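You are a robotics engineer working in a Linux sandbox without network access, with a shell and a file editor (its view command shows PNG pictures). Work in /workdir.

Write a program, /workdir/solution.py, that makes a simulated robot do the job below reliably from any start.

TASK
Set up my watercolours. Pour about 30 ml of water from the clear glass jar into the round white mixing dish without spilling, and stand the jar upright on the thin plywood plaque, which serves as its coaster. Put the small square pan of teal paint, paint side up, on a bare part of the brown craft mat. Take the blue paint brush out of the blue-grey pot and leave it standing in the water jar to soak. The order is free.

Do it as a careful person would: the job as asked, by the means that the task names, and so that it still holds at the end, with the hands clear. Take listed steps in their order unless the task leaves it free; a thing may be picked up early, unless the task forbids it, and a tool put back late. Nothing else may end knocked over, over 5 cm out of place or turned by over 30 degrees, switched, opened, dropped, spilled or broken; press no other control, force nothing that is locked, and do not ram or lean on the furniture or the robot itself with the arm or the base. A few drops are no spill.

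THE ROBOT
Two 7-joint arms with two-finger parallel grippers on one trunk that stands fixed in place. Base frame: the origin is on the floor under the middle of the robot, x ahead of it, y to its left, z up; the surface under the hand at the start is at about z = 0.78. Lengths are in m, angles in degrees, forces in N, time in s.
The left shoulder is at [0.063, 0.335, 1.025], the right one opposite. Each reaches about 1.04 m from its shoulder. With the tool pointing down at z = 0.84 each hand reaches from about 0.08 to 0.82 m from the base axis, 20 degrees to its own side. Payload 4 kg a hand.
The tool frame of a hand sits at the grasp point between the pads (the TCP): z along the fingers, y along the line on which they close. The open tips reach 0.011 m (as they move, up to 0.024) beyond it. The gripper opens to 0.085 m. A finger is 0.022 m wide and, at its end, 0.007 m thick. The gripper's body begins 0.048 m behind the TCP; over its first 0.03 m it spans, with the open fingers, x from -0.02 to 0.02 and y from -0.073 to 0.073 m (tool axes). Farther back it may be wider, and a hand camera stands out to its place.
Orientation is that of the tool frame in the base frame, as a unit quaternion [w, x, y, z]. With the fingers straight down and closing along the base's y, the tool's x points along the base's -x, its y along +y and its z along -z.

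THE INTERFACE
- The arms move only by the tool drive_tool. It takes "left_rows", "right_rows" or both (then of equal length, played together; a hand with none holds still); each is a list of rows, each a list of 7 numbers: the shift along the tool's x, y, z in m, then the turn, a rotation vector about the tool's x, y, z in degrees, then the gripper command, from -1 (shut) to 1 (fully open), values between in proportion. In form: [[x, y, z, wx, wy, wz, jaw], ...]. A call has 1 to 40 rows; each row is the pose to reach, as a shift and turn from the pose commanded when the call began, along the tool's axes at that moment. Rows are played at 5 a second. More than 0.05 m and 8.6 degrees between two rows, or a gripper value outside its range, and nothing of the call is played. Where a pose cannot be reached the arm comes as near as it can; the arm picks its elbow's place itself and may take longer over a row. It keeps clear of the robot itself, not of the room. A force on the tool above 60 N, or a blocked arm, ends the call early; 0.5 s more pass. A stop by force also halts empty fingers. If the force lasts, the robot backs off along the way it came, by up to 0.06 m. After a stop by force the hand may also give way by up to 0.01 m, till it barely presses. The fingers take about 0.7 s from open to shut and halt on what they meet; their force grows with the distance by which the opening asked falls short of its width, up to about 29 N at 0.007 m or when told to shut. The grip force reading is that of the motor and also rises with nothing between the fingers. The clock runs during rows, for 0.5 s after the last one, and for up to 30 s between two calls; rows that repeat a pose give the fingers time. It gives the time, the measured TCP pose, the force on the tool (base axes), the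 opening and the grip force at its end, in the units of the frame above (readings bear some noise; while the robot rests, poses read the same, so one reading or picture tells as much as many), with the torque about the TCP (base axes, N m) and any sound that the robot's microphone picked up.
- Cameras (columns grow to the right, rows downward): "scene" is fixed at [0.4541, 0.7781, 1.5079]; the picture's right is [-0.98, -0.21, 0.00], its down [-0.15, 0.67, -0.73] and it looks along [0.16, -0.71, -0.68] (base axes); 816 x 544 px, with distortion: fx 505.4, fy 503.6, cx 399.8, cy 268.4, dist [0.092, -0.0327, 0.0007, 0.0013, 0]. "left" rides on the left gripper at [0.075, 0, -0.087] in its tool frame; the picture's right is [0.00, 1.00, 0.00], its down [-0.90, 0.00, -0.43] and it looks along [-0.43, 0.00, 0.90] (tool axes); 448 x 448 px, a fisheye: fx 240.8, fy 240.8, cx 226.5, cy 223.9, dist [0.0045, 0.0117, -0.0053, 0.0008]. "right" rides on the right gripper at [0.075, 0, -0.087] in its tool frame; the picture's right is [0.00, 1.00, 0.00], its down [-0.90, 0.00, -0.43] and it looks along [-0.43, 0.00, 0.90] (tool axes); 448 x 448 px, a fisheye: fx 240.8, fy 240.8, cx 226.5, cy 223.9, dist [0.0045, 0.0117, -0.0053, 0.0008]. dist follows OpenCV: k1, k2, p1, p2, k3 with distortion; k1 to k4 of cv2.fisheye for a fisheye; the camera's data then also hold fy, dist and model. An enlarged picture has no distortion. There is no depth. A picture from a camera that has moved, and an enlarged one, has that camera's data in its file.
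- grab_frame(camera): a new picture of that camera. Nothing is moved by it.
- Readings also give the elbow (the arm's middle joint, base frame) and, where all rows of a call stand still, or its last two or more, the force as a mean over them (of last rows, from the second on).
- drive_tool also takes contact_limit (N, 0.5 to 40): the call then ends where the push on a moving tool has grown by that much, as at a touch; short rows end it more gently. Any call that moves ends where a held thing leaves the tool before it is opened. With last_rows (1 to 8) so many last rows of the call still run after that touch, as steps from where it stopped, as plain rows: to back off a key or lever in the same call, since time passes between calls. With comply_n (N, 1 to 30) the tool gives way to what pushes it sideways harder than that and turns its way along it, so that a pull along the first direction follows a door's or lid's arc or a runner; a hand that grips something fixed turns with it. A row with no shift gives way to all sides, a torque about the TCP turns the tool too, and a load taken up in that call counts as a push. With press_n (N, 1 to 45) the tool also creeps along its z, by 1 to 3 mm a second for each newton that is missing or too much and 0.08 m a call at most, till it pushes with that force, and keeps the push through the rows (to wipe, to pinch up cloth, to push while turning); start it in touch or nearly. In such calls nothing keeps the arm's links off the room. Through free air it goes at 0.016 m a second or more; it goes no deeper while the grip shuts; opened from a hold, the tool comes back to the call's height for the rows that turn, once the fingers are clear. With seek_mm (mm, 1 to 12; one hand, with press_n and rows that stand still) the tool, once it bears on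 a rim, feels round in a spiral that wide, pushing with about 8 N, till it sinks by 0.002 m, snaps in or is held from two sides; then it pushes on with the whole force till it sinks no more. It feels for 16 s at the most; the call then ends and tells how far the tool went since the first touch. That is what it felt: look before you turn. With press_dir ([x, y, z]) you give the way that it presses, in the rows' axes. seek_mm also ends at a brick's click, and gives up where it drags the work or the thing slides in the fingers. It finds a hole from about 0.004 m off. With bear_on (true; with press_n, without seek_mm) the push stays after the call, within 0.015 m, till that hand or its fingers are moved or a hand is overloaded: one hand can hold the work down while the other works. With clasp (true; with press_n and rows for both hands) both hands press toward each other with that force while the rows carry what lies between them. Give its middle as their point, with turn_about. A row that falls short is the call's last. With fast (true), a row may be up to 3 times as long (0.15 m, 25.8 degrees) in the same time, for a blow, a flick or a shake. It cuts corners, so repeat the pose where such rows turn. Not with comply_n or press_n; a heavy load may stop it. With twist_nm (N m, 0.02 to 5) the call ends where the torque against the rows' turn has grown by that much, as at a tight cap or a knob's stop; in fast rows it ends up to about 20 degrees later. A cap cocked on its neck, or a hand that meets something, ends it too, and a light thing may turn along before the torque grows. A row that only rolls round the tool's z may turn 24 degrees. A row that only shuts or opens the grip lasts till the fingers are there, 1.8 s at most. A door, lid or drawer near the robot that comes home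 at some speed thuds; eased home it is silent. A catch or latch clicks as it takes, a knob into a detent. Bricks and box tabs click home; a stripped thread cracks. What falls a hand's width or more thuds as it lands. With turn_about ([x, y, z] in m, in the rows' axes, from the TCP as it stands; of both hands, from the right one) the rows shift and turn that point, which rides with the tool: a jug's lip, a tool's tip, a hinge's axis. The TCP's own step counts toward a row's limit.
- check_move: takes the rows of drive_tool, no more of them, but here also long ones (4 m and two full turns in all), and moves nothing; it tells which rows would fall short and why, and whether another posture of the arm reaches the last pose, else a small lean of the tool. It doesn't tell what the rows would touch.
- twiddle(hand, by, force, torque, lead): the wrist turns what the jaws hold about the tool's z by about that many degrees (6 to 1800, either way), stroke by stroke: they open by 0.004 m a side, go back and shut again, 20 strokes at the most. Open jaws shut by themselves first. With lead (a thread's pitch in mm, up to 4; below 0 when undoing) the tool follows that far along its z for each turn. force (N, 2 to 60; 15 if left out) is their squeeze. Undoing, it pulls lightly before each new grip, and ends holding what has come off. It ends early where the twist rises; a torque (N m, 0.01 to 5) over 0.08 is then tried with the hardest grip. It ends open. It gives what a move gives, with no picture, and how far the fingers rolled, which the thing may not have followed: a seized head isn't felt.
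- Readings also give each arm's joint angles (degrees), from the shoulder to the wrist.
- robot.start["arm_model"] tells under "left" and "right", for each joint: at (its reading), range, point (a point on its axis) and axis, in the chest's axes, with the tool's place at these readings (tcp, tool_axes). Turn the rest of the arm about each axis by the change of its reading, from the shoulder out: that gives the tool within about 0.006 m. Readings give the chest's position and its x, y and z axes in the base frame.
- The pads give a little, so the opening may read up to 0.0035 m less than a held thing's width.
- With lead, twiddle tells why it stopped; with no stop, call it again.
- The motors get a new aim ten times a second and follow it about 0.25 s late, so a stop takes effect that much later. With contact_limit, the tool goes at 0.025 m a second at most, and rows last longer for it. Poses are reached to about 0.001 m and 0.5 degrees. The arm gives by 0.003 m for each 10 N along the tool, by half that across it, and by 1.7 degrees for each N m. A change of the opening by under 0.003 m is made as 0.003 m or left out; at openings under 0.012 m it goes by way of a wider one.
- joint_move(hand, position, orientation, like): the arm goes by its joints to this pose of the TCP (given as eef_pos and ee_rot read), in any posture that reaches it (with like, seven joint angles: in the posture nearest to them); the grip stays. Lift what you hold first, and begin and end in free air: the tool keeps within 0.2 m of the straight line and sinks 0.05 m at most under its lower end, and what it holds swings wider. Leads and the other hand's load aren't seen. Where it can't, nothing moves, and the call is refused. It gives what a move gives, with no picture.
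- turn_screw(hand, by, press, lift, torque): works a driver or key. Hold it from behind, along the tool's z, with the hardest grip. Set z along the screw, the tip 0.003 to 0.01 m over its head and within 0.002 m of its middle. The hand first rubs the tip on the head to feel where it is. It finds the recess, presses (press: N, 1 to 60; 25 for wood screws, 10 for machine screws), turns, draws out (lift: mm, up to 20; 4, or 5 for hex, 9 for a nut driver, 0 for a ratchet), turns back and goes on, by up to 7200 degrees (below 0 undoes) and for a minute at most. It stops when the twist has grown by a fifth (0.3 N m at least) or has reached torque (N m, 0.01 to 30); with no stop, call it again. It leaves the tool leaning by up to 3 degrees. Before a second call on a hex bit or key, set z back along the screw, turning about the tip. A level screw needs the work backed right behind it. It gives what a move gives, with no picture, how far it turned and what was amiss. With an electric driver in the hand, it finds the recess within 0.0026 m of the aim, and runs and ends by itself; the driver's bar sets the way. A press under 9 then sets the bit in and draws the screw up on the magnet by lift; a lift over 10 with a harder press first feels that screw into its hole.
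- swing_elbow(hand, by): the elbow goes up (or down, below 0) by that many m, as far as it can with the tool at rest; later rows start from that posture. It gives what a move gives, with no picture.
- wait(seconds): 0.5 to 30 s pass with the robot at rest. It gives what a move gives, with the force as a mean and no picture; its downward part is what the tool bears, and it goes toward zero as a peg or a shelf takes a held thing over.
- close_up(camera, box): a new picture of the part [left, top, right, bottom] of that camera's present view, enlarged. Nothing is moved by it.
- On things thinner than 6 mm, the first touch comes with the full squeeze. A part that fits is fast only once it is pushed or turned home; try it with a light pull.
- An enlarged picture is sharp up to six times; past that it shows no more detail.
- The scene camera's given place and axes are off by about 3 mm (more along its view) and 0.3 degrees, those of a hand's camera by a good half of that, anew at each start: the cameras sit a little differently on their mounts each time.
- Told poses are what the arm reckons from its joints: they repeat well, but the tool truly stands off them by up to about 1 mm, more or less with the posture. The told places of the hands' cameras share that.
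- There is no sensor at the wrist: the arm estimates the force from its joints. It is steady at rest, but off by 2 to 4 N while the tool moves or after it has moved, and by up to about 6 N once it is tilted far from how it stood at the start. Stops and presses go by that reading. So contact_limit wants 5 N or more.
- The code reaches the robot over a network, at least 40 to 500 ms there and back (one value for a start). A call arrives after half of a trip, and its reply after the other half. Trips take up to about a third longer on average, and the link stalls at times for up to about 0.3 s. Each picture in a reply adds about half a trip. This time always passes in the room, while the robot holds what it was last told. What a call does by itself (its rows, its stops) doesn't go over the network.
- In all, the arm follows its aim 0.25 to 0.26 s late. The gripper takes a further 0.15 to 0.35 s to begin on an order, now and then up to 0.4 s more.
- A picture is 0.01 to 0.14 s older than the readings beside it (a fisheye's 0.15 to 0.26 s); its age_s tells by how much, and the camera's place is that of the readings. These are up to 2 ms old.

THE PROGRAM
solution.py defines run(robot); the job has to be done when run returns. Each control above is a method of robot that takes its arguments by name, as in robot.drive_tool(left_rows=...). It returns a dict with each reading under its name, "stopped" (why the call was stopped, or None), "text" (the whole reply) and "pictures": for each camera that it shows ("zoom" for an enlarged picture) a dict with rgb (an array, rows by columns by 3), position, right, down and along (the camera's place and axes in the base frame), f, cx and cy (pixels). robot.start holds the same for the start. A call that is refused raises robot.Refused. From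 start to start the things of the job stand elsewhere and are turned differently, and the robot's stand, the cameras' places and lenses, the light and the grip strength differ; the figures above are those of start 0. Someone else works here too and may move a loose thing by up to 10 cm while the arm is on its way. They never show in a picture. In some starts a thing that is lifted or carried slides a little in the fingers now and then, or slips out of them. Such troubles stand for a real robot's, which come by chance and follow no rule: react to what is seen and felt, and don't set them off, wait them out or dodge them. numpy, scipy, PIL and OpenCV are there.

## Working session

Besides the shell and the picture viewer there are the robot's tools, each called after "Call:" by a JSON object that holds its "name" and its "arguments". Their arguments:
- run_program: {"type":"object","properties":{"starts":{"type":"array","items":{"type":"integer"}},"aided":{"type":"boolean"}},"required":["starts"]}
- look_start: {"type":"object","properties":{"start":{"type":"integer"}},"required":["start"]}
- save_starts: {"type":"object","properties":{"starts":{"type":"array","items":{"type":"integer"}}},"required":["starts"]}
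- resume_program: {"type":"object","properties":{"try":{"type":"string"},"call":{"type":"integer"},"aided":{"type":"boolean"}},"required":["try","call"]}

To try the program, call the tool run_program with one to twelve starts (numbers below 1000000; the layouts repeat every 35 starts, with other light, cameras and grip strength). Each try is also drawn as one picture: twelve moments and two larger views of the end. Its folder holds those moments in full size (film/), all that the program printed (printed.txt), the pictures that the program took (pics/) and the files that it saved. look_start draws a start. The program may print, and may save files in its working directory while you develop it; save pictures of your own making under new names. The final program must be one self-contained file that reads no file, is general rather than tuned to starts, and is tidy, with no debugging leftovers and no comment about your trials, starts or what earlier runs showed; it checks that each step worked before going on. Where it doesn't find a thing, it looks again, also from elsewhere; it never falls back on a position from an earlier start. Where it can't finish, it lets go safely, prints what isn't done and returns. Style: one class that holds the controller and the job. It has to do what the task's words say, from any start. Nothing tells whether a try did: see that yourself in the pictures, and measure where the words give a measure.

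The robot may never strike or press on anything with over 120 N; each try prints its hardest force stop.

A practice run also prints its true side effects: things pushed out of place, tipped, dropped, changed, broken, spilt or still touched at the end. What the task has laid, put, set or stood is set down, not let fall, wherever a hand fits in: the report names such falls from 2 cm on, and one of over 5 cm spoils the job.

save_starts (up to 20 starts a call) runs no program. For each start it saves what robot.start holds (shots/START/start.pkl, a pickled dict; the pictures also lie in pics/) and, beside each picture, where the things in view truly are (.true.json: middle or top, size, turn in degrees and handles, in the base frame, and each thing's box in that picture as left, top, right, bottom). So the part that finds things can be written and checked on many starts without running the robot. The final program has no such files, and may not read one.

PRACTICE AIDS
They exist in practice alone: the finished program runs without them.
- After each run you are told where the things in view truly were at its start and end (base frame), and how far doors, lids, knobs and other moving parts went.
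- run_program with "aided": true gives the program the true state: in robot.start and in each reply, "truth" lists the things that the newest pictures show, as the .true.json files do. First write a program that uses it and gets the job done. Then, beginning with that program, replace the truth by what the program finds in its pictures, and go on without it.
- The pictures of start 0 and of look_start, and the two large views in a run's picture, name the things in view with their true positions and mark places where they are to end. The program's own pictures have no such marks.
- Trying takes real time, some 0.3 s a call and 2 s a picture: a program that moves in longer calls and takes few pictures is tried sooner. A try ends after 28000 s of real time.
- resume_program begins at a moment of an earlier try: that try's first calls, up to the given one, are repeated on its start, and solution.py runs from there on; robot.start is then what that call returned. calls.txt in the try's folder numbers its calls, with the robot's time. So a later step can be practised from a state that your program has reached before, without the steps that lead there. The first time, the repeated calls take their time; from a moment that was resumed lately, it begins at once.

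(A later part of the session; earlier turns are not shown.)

View /tmp/m0.jpg

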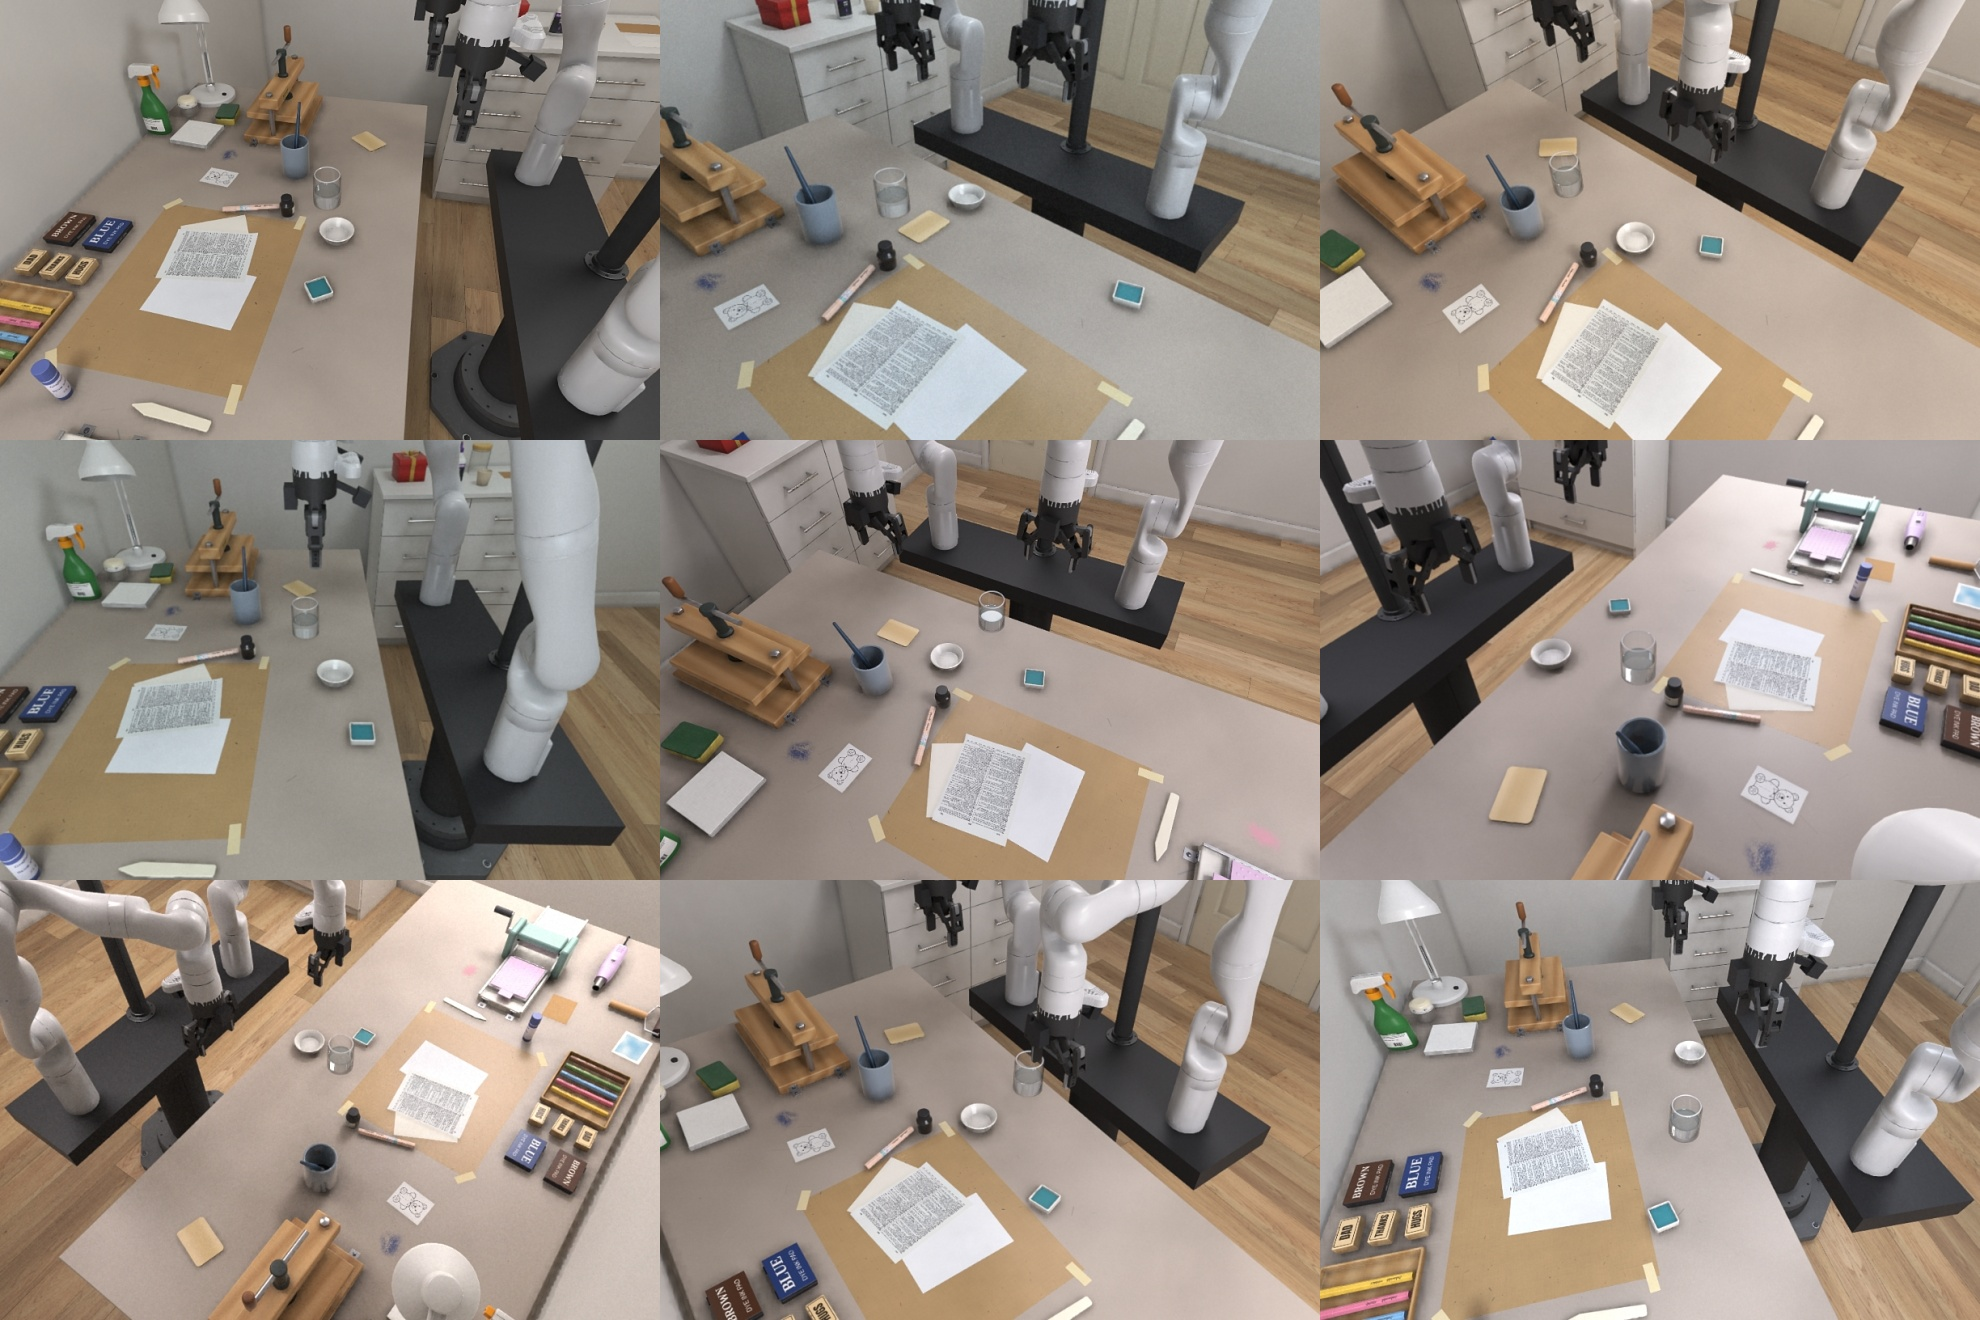

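View /tmp/m9.jpg

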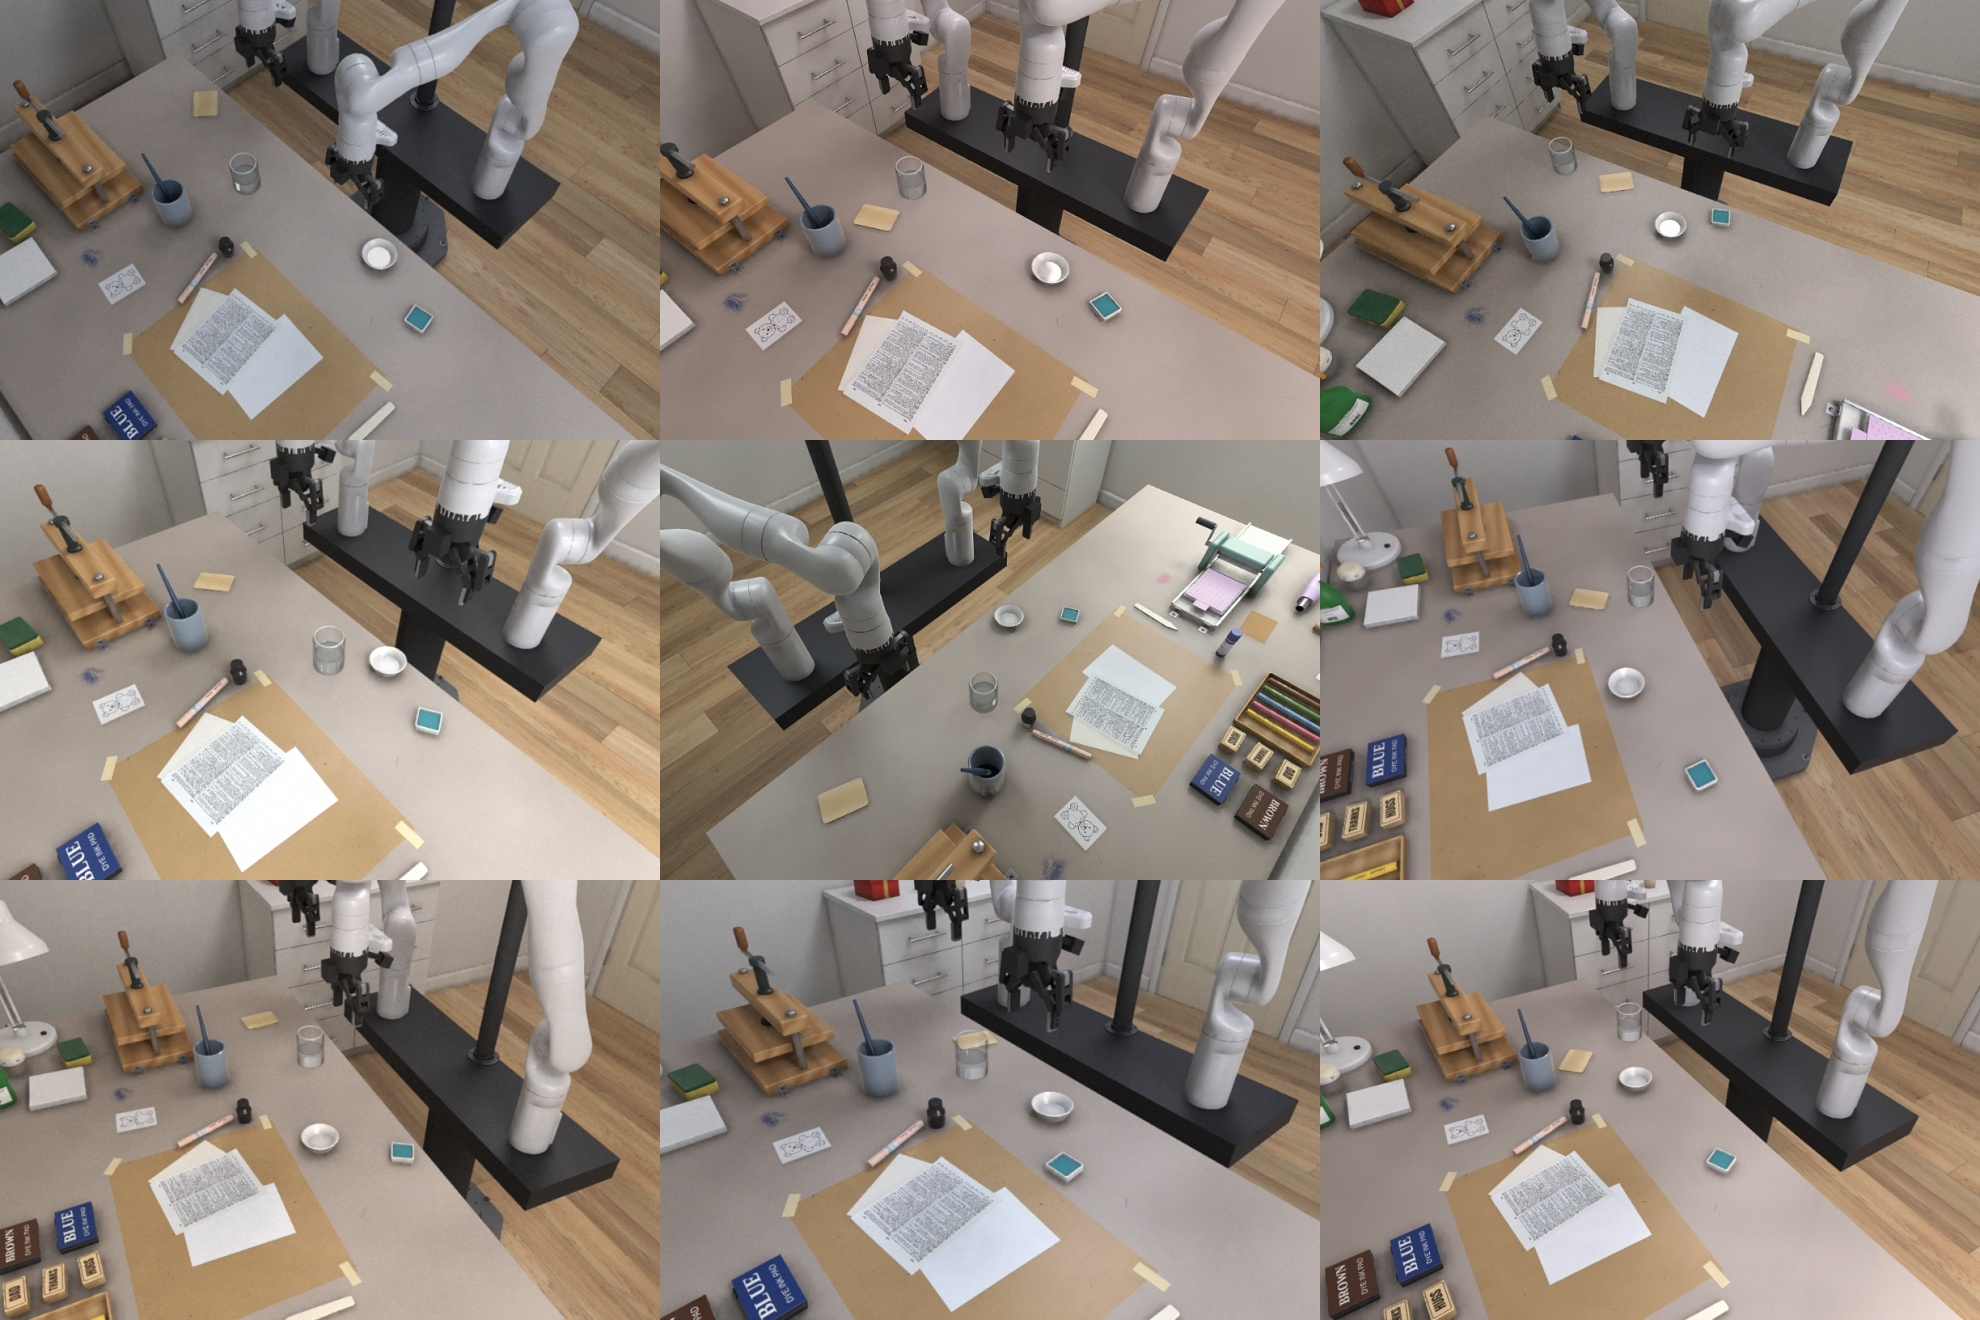

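View /tmp/m18.jpg

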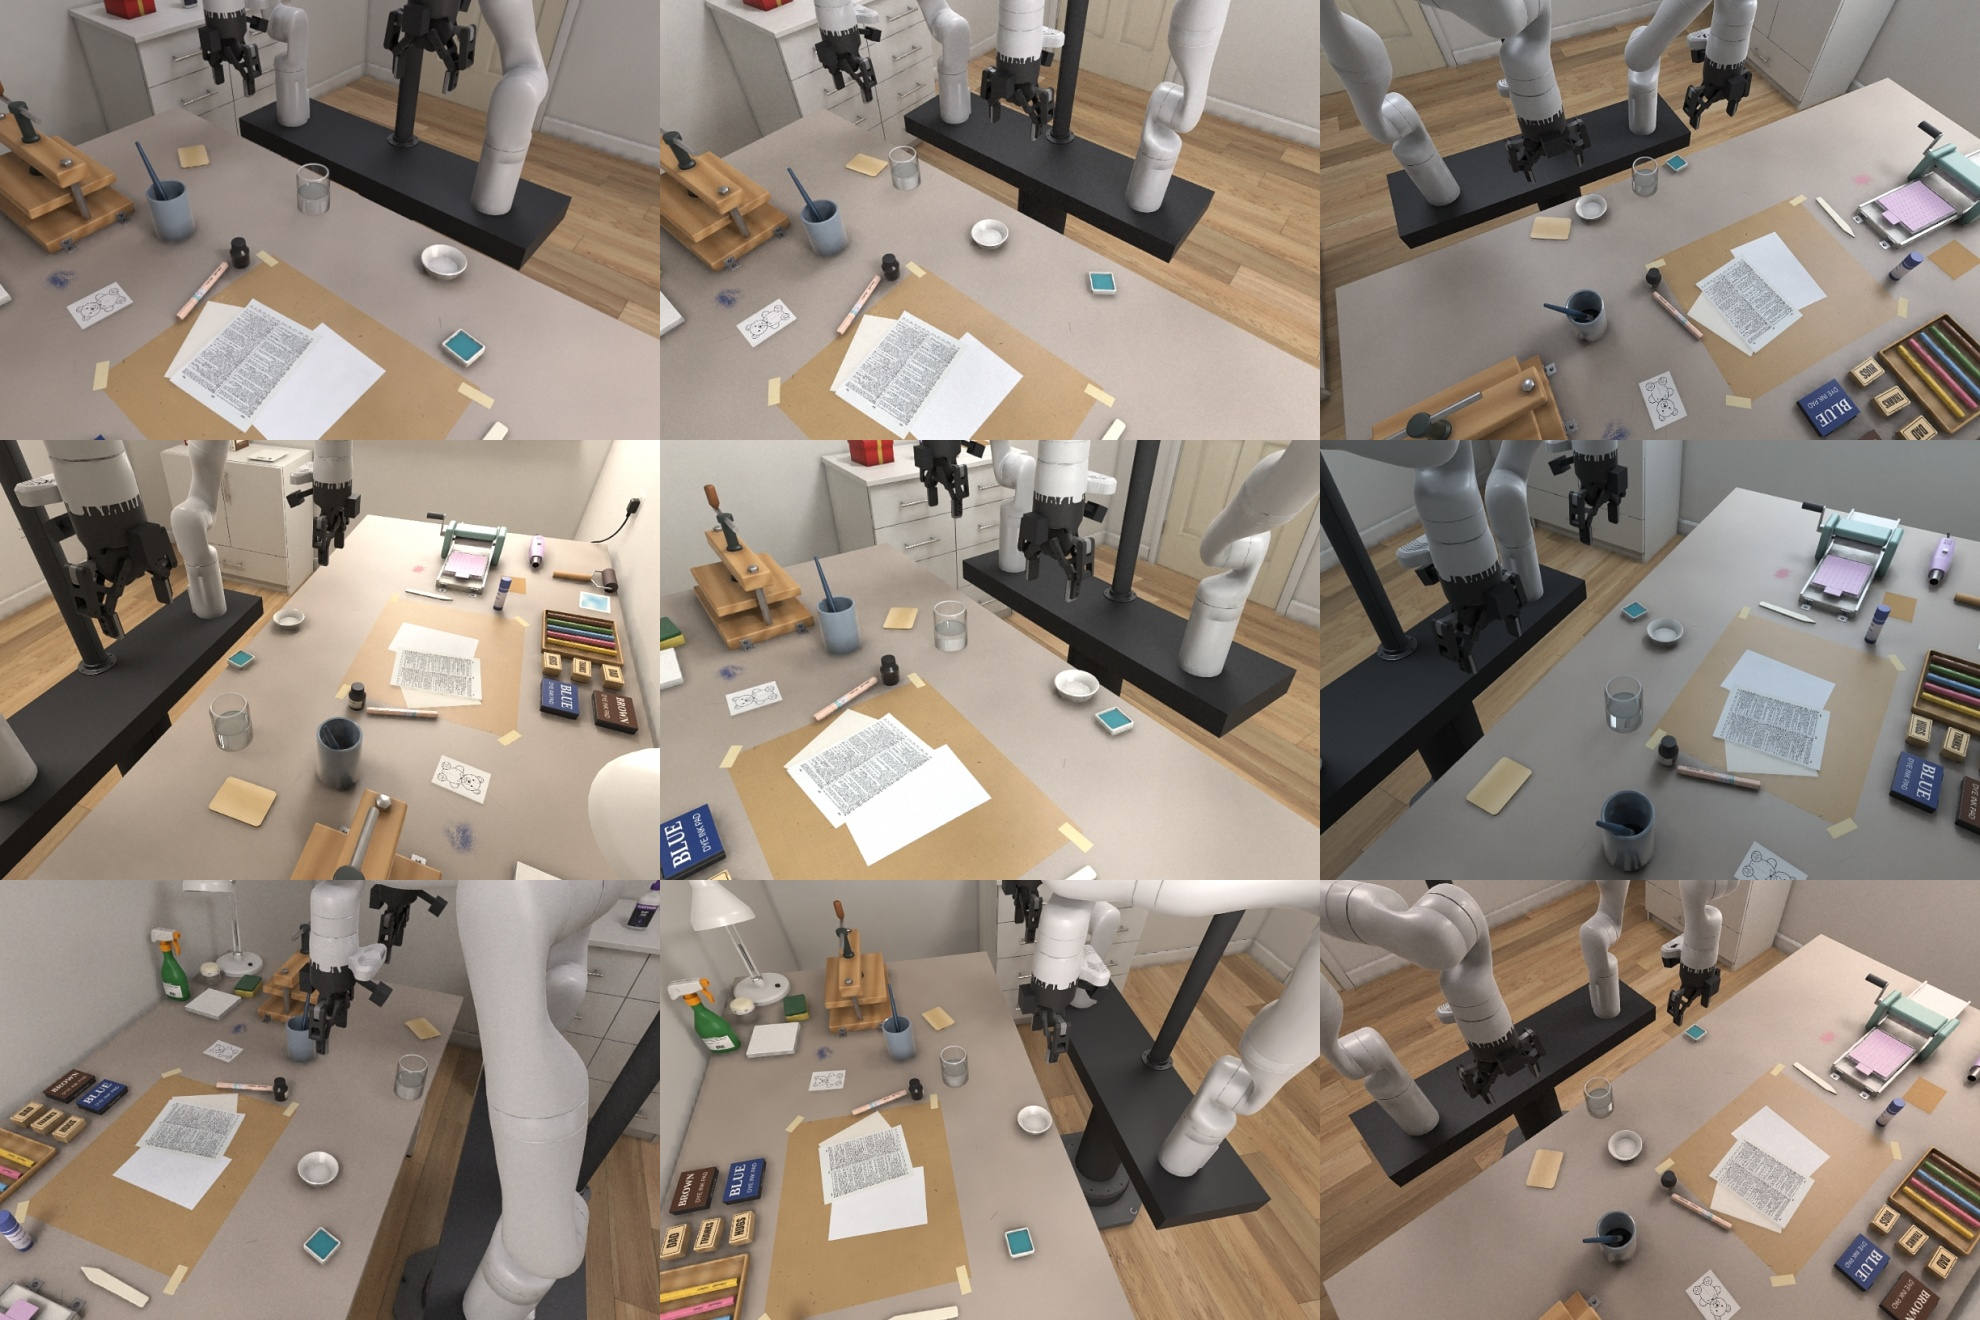

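```bash
cd /workdir; cat > solution.py <<'E'
import numpy as np, pickle
def run(robot):
    s=robot.start
    print(s['truth'])
    for t in s['truth']['scene'] if isinstance(s['truth'],dict) else s['truth']:
        if t['name'] in('water jar','mixing dish','paint pan','brush pot','plywood plaque') and 'box' in t:
            b=t['box']; c=[(b[0]+b[2])/2,(b[1]+b[3])/2]; h=max(b[2]-b[0],b[3]-b[1])*.65
            if t['name']=='brush pot': h*=1.6; c[1]-=15
            r=robot.close_up(camera='scene',box=[c[0]-h,c[1]-h,c[0]+h,c[1]+h])
            p=r['pictures']['zoom']
            print(t['name'],h,{k:(v if k!='rgb' else v.shape) for k,v in p.items()}, list(r))
    print(r['text'])
    r=robot.close_up(camera='scene',box=[480,0,700,180])
    print(r['pictures']['zoom']['rgb'].shape)
    r=robot.close_up(camera='right',box=[100,100,380,380])
    print({k:(v if k!='rgb' else v.shape) for k,v in r['pictures']['zoom'].items()})
    r=robot.grab_frame(camera='left'); print(r['text'],list(r))
    r=robot.check_move(right_rows=[[0,0,.1,0,0,0,1],[0,0,.1,0,0,90,1],[0,0,.1,0,0,170,1],[-.6,0,.1,0,0,0,1]]); print(r)
    r=robot.drive_tool(right_rows=[[0,0,.01,0,0,0,1]]); print(r['text'],list(r),list(r['pictures']))
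    r=robot.wait(seconds=1); print(r['text'],list(r))
E
```

```text
(no output)
```

Call:
{"name": "run_program", "arguments": {"starts": [0], "aided": true}}

```text
start 0: the program crashed; ended at 0 s after 0 calls; force stops 0; side effects: none; picture: runs/003_start0/film.png
truly, at the start (base frame, m): water jar middle [0.625, -0.042, 0.827], turned -100.0 degrees; mixing dish middle [0.575, 0.078, 0.793], turned -8.0 degrees; front plaque face top [0.556, -0.366, 0.784], turned 142.0 degrees; paint pan middle [0.581, 0.253, 0.787], turned 125.0 degrees; craft mat top [0.85, 0.28, 0.78], turned -90.0 degrees; paint brush middle [0.743, -0.184, 0.88], turned -90.0 degrees; water jar top [0.625, -0.042, 0.786], turned -100.0 degrees; plywood plaque middle [0.556, -0.366, 0.782], turned 139.0 degrees; brush pot middle [0.743, -0.158, 0.832], turned -90.0 degrees
truly, at the end (base frame, m): water jar middle [0.625, -0.042, 0.827], turned -100.0 degrees; mixing dish middle [0.575, 0.078, 0.793], turned -8.0 degrees; front plaque face top [0.556, -0.366, 0.784], turned 142.0 degrees; paint pan middle [0.581, 0.253, 0.787], turned 125.0 degrees; craft mat top [0.85, 0.28, 0.78], turned -90.0 degrees; paint brush middle [0.743, -0.184, 0.88], turned -90.0 degrees; water jar top [0.625, -0.042, 0.786], turned -100.0 degrees; plywood plaque middle [0.556, -0.366, 0.782], turned 139.0 degrees; brush pot middle [0.743, -0.158, 0.832], turned -90.0 degrees
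[{'name': 'water jar', 'centre': [0.625, -0.042, 0.827], 'size': [0.074, 0.074, 0.095], 'yaw': -100.0, 'tilt': 0, 'foot_top_z': [0.78, 0.875]}, {'name': 'mixing dish', 'centre': [0.575, 0.078, 0.793], 'size': [0.086, 0.084, 0.026], 'yaw': -8.0, 'tilt': 0, 'foot_top_z': [0.78, 0.806]}, {'name': 'front plaque face', 'top': [0.556, -0.366, 0.784], 'size': [0.09, 0.06], 'yaw': 142.0}, {'name': 'paint pan', 'centre': [0.581, 0.253, 0.787], 'size': [0.05, 0.05, 0.015], 'yaw': 125.0, 'tilt': 0, 'foot_top_z': [0.78, 0.795]}, {'name': 'craft mat', 'top': [0.85, 0.28, 0.78], 'size': [0.42, 0.34], 'yaw': -90.0}, {'name': 'paint brush', 'centre': [0.743, -0.184, 0.88], 'size': [0.015, 0.015, 0.2], 'yaw': -90.0, 'tilt': 26, 'foot_top_z': [0.787, 0.974]}, {'name': 'water jar', 'top': [0.625, -0.042, 0.786], 'size': [0.051, 0.051], 'yaw': -100.0}, {'name': 'plywood plaque', 'centre': [0.556, -0.366, 0.782], 'size': [0.1, 0.07, 0.004], 'yaw': 139.0, 'tilt': 0, 'foot_top_z': [0.78, 0.784]}, {'name': 'brush pot', 'centre': [0.743, -0.158, 0.832], 'size': [0.08, 0.08, 0.105], 'yaw': -90.0, 'tilt': 0, 'foot_top_z': [0.78, 0.885]}]
Traceback (most recent call last):
  File "solution.py", line 12, in run
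    print(r['text'])
          ^
UnboundLocalError: cannot access local variable 'r' where it is not associated with a value
```

```bash
cd /workdir; cat > solution.py <<'E'
import numpy as np, pickle, cv2
def run(robot):
    s=robot.start
    c=s['pictures']['scene']
    def proj(P):
        d=np.array(P)-c['position']; x,y,z=d@c['right'],d@c['down'],d@c['along']
        x/=z;y/=z;r2=x*x+y*y;k=1+c['dist'][0]*r2+c['dist'][1]*r2*r2
        return c['cx']+c['f']*x*k,c['cy']+c['fy']*y*k,z
    for t in s['truth']:
        if t['name'] in('water jar','mixing dish','paint pan','brush pot') and 'centre' in t:
            u,v,z=proj(t['centre']); h=max(t['size'])*.75*c['f']/z
            if t['name']=='brush pot': h*=1.6; v-=15
            r=robot.close_up(camera='scene',box=[u-h,v-h,u+h,v+h])
            p=r['pictures']['zoom']
            print(t['name'],h,{k:(v if k!='rgb' else v.shape) for k,v in p.items()}, list(r))
    print(r['text'])
    r=robot.close_up(camera='scene',box=[480,0,700,180])
    print(r['pictures']['zoom']['rgb'].shape)
    r=robot.close_up(camera='right',box=[100,100,380,380])
    print({k:(v if k!='rgb' else v.shape) for k,v in r['pictures']['zoom'].items()})
    r=robot.grab_frame(camera='left'); print(r['text'],list(r))
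    r=robot.check_move(right_rows=[[0,0,.1,0,0,0,1],[0,0,.1,0,0,90,1],[0,0,.1,0,0,170,1],[-.6,0,.1,0,0,0,1]]); r.pop('truth',0); print(r)
    r=robot.drive_tool(right_rows=[[0,0,.01,0,0,0,1]]); print(r['text'],list(r),list(r['pictures']))
    r=robot.wait(seconds=1); print(r['text'],list(r))
E
```

```text
(no output)
```

Call:
{"name": "run_program", "arguments": {"starts": [0], "aided": true}}

```text
start 0: the program ran to its end; ended at 4 s after 10 calls; force stops 0; side effects: none; picture: runs/004_start0/film.png
truly, at the start (base frame, m): water jar middle [0.625, -0.042, 0.827], turned -100.0 degrees; mixing dish middle [0.575, 0.078, 0.793], turned -8.0 degrees; front plaque face top [0.556, -0.366, 0.784], turned 142.0 degrees; paint pan middle [0.581, 0.253, 0.787], turned 125.0 degrees; craft mat top [0.85, 0.28, 0.78], turned -90.0 degrees; paint brush middle [0.743, -0.184, 0.88], turned -90.0 degrees; water jar top [0.625, -0.042, 0.786], turned -100.0 degrees; plywood plaque middle [0.556, -0.366, 0.782], turned 139.0 degrees; brush pot middle [0.743, -0.158, 0.832], turned -90.0 degrees
truly, at the end (base frame, m): water jar middle [0.625, -0.042, 0.827], turned -100.0 degrees; mixing dish middle [0.575, 0.078, 0.793], turned -8.0 degrees; front plaque face top [0.556, -0.366, 0.784], turned 142.0 degrees; paint pan middle [0.581, 0.253, 0.787], turned 125.0 degrees; craft mat top [0.85, 0.28, 0.78], turned -90.0 degrees; paint brush middle [0.743, -0.184, 0.88], turned -90.0 degrees; water jar top [0.625, -0.042, 0.786], turned -100.0 degrees; plywood plaque middle [0.556, -0.366, 0.782], turned 139.0 degrees; brush pot middle [0.743, -0.158, 0.832], turned -90.0 degrees
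t 4 at its end (1 is at the shoulder); short by 0.299 m and 84.0 degrees; no clear posture reaches the last pose from here)', 'pictures': {}}
t: 2.4
left_eef_pos: [0.3587, 0.1136, 1.1438]
left_ee_rot: [0.0, 0.0, 1.0, 0.0]
left_force: [-0.2, 0.2, -0.1]
left_ft_torque: [-0.03, -0.03, -0.01]
left_gripper_width: 0.0851
left_grasp_force: 0.0
left_joint angles: [29.7, 7.7, -7.2, 80.3, 0.9, 92.1, 143.2]
left_elbow: [0.1109, 0.307, 1.4421]
right_eef_pos: [0.4148, -0.2, 1.1145]
right_ee_rot: [0.0, 0.0, 1.0, 0.002]
right_force: [-0.1, -2.1, 2.8]
right_ft_torque: [0.4, -0.02, 0.07]
right_gripper_width: 0.0851
right_grasp_force: 0.0
right_joint angles: [-20.2, 14.3, -52.3, 83.2, 11.1, 87.8, 148.4]
right_elbow: [0.15, -0.3719, 1.434]
right joints allow a turn about the tool's z of: [330.0, -70.0]
chest position: [0.0001, -0.0001, 1.0248]
chest axes: [[1.0, 0.0, 0.0], [0.0, 1.0, 0.0], [0.0, 0.0, 1.0]] ['stopped', 'text', 't', 'left_eef_pos', 'left_ee_rot', 'left_force', 'left_ft_torque', 'left_gripper_width', 'left_grasp_force', 'left_joint angles', 'left_elbow', 'right_eef_pos', 'right_ee_rot', 'right_force', 'right_ft_torque', 'right_gripper_width', 'right_grasp_force', 'right_joint angles', 'right_elbow', "right joints allow a turn about the tool's z of", 'chest position', 'chest axes', 'truth', 'pictures'] []
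t: 4.0
left_eef_pos: [0.3587, 0.1136, 1.1438]
left_ee_rot: [0.0, 0.0, 1.0, 0.0]
left_force: [-0.2, 0.2, -0.1]
left_mean force: [-0.16, 0.2, -0.12]
left_ft_torque: [-0.03, -0.02, -0.01]
left_gripper_width: 0.0851
left_grasp_force: 0.1
left_joint angles: [29.7, 7.7, -7.2, 80.3, 0.9, 92.1, 143.2]
left_elbow: [0.1109, 0.307, 1.4421]
right_eef_pos: [0.4147, -0.2, 1.1145]
right_ee_rot: [0.001, 0.0, 1.0, 0.002]
right_force: [-0.2, -2.3, 2.7]
right_mean force: [-0.22, -2.33, 2.77]
right_ft_torque: [0.43, -0.03, 0.08]
right_gripper_width: 0.0851
right_grasp_force: 0.0
right_joint angles: [-20.3, 14.3, -52.3, 83.2, 11.1, 87.8, 148.4]
right_elbow: [0.15, -0.3719, 1.434]
chest position: [0.0001, -0.0001, 1.0248]
chest axes: [[1.0, 0.0, 0.0], [0.0, 1.0, 0.0], [0.0, 0.0, 1.0]] ['stopped', 'text', 't', 'left_eef_pos', 'left_ee_rot', 'left_force', 'left_mean force', 'left_ft_torque', 'left_gripper_width', 'left_grasp_force', 'left_joint angles', 'left_elbow', 'right_eef_pos', 'right_ee_rot', 'right_force', 'right_mean force', 'right_ft_torque', 'right_gripper_width', 'right_grasp_force', 'right_joint angles', 'right_elbow', 'chest position', 'chest axes', 'truth', 'pictures']
```

```bash
cd /workdir; ls -R runs/004_start0; cut -c1-900 runs/004_start0/printed.txt | grep -v '^left_\|^right_\|^chest'; cat runs/004_start0/calls.txt | cut -c1-200
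cat > mont.py <<'E'
import sys,cv2,numpy as np
def mont(files,out,cols=3,size=500,label=True):
    ims=[]
    for f in files:
        i=cv2.imread(f) if isinstance(f,str) else f
        s=size/max(i.shape[:2]); i=cv2.resize(i,None,fx=s,fy=s,interpolation=cv2.INTER_AREA if s<1 else cv2.INTER_CUBIC)
        if label and isinstance(f,str): cv2.putText(i,f.split('/')[-1][:-4],(3,14),0,.45,(0,0,255),1)
        ims.append(i)
    H=max(i.shape[0] for i in ims);W=max(i.shape[1] for i in ims)
    rows=(len(ims)+cols-1)//cols; M=np.zeros((rows*H,cols*W,3),np.uint8)
    for k,i in enumerate(ims): M[k//cols*H:k//cols*H+i.shape[0],k%cols*W:k%cols*W+i.shape[1]]=i
    cv2.imwrite(out,M,[cv2.IMWRITE_JPEG_QUALITY,92])
if __name__=='__main__': mont(sys.argv[3:],'/tmp/m.jpg',int(sys.argv[1]),int(sys.argv[2]))
E
python3 mont.py 3 520 runs/004_start0/pics/*zoom*.png
```

```text
runs/004_start0:
calls.txt
film
film.png
pics
printed.txt
solution.py

runs/004_start0/film:
00_0s.png
01_0s.png
02_0s.png
03_0s.png
04_0s.png
05_0s.png
06_4s.png
07_4s.png
08_4s.png
09_4s.png
10_4s.png
11_4s.png

runs/004_start0/pics:
000_left.json
000_left.png
000_right.json
000_right.png
000_scene.json
000_scene.png
001_zoom.json
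001_zoom.png
002_zoom.json
002_zoom.png
003_zoom.json
003_zoom.png
004_zoom.json
004_zoom.png
005_zoom.json
005_zoom.png
006_zoom.json
006_zoom.png
007_left.json
007_left.png
water jar 33.44136302778587 {'position': array([0.4541, 0.7781, 1.5079]), 'right': array([-0.9767, -0.2145,  0.    ]), 'down': array([-0.1468,  0.6681, -0.7294]), 'along': array([ 0.1565, -0.7125, -0.684 ]), 'f': 4084.9, 'cx': 373.7, 'cy': 560.5, 'age_s': 0.086, 'rgb': (542, 816, 3)} ['stopped', 'text', '8.08 times; it has an f, cx and cy of its own', 'truth', 'pictures']
mixing dish 32.38026103626014 {'position': array([0.4541, 0.7781, 1.5079]), 'right': array([-0.9767, -0.2145,  0.    ]), 'down': array([-0.1468,  0.6681, -0.7294]), 'along': array([ 0.1565, -0.7125, -0.684 ]), 'f': 4215.4, 'cx': 273.8, 'cy': 120.4, 'age_s': 0.096, 'rgb': (542, 816, 3)} ['stopped', 'text', '8.34 times; it has an f, cx and cy of its own', 'truth', 'pictures']
paint pan 21.364818780343622 {'position': array([0.4541, 0.7781, 1.5079]), 'right': array([-0.9767, -0.2145,  0.    ]), 'down': array([-0.1468,  0.6681, -0.7294]), 'along': array([ 0.1565, -0.7125, -0.684 ]), 'f': 6437.7, 'cx': 490.2, 'cy': -863.3, 'age_s': 0.109, 'rgb': (542, 816, 3)} ['stopped', 'text', '12.74 times; it has an f, cx and cy of its own', 'truth', 'pictures']
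brush pot 54.2191709372084 {'position': array([0.4541, 0.7781, 1.5079]), 'right': array([-0.9767, -0.2145,  0.    ]), 'down': array([-0.1468,  0.6681, -0.7294]), 'along': array([ 0.1565, -0.7125, -0.684 ]), 'f': 2536.1, 'cx': 583.5, 'cy': 722.0, 'age_s': 0.11, 'rgb': (542, 816, 3)} ['stopped', 'text', '5.02 times; it has an f, cx and cy of its own', 'truth', 'pictures']
5.02 times; it has an f, cx and cy of its own
(542, 816, 3)
{'position': array([ 0.3375, -0.2006,  1.2114]), 'right': array([-7.0e-04,  1.0e+00,  3.9e-03]), 'down': array([ 0.902 , -0.0011,  0.4316]), 'along': array([ 0.4316,  0.0038, -0.902 ]), 'f': 285.0, 'cx': 195.3, 'cy': 190.2, 'age_s': 0.183, 'rgb': (448, 448, 3)}
taken ['stopped', 'text', 'taken', 'truth', 'pictures']
{'stopped': None, 'text': 'right hand would fall short: row 4 (row 4: joint 4 at its end (1 is at the shoulder); short by 0.299 m and 84.0 degrees; no clear posture reaches the last pose from here)', 'right hand would fall short': 'row 4 (row 4: joint 4 at its end (1 is at the shoulder); short by 0.299 m and 84.0 degrees; no clear posture reaches the last pose from here)', 'pictures': {}}
t: 2.4
right joints allow a turn about the tool's z of: [330.0, -70.0]
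t: 4.0
1 0.1 s close_up
2 0.3 s close_up
3 0.6 s close_up
4 0.8 s close_up
5 1.0 s close_up
6 1.2 s close_up
7 1.4 s grab_frame
8 1.6 s check_move
9 2.4 s drive_tool
10 4.0 s wait
```

View /tmp/m.jpg

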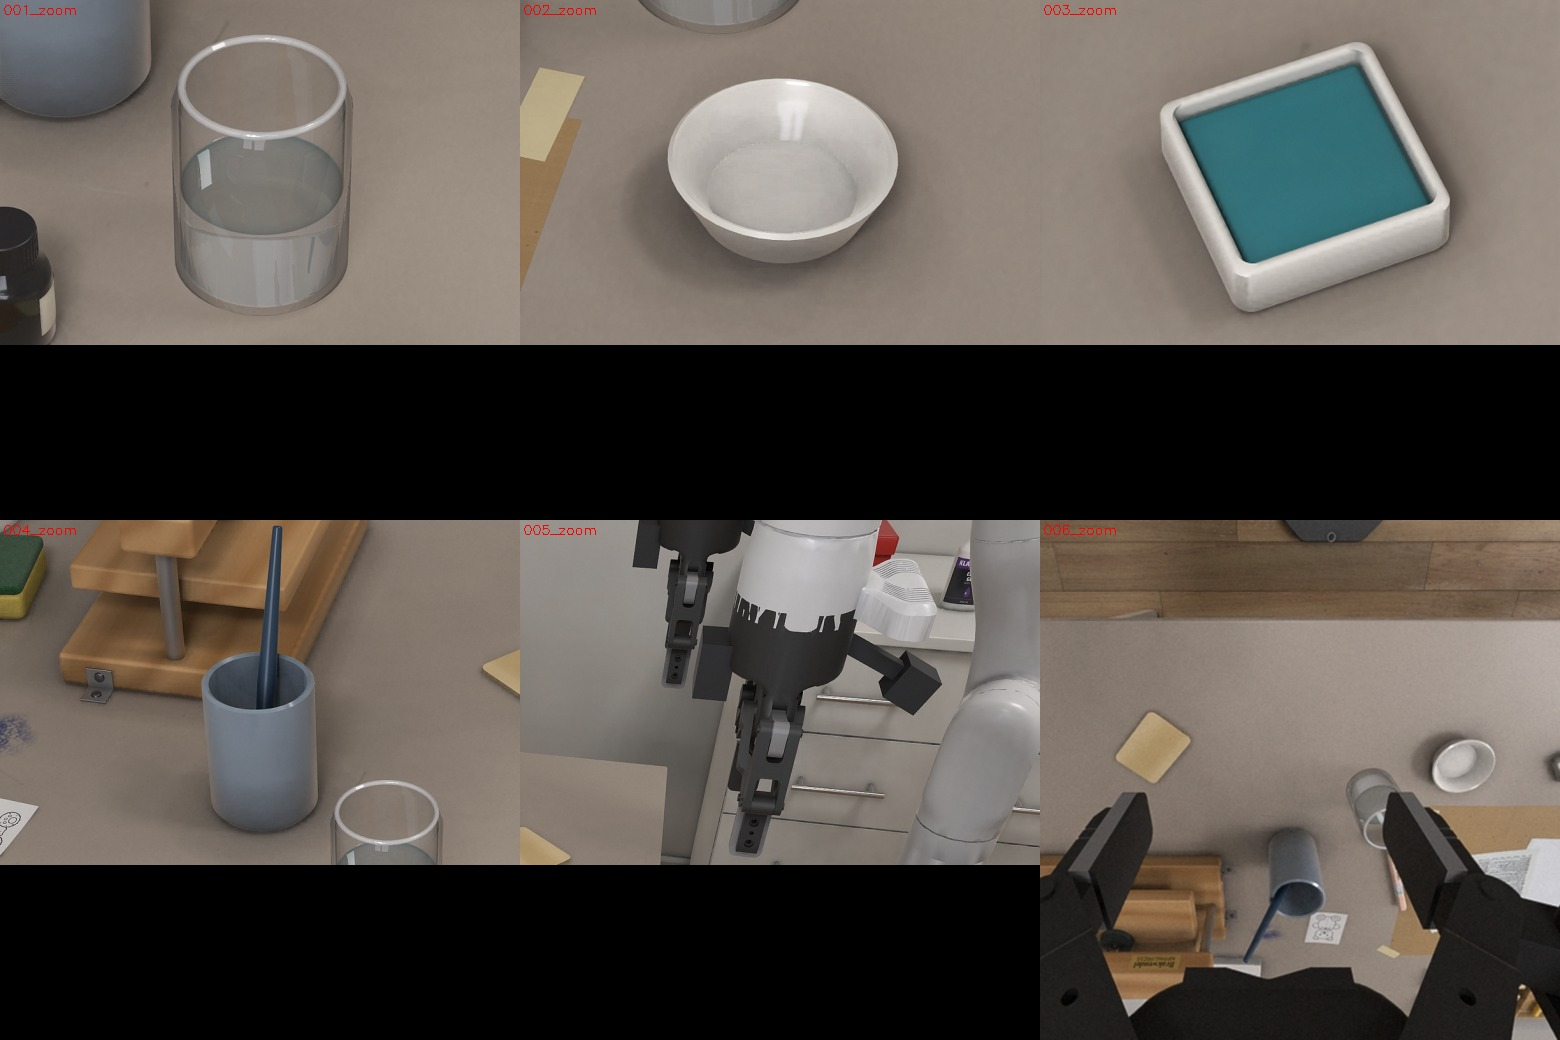

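```bash
cd /workdir; python3 -c "
import cv2
i=cv2.imread('runs/004_start0/pics/001_zoom.png')[30:520,240:580]
i=cv2.resize(i,None,fx=2.2,fy=2.2,interpolation=cv2.INTER_CUBIC)
i=cv2.convertScaleAbs(i,alpha=2,beta=-140)
cv2.imwrite('/tmp/m.jpg',i)"
```

```text
(no output)
```

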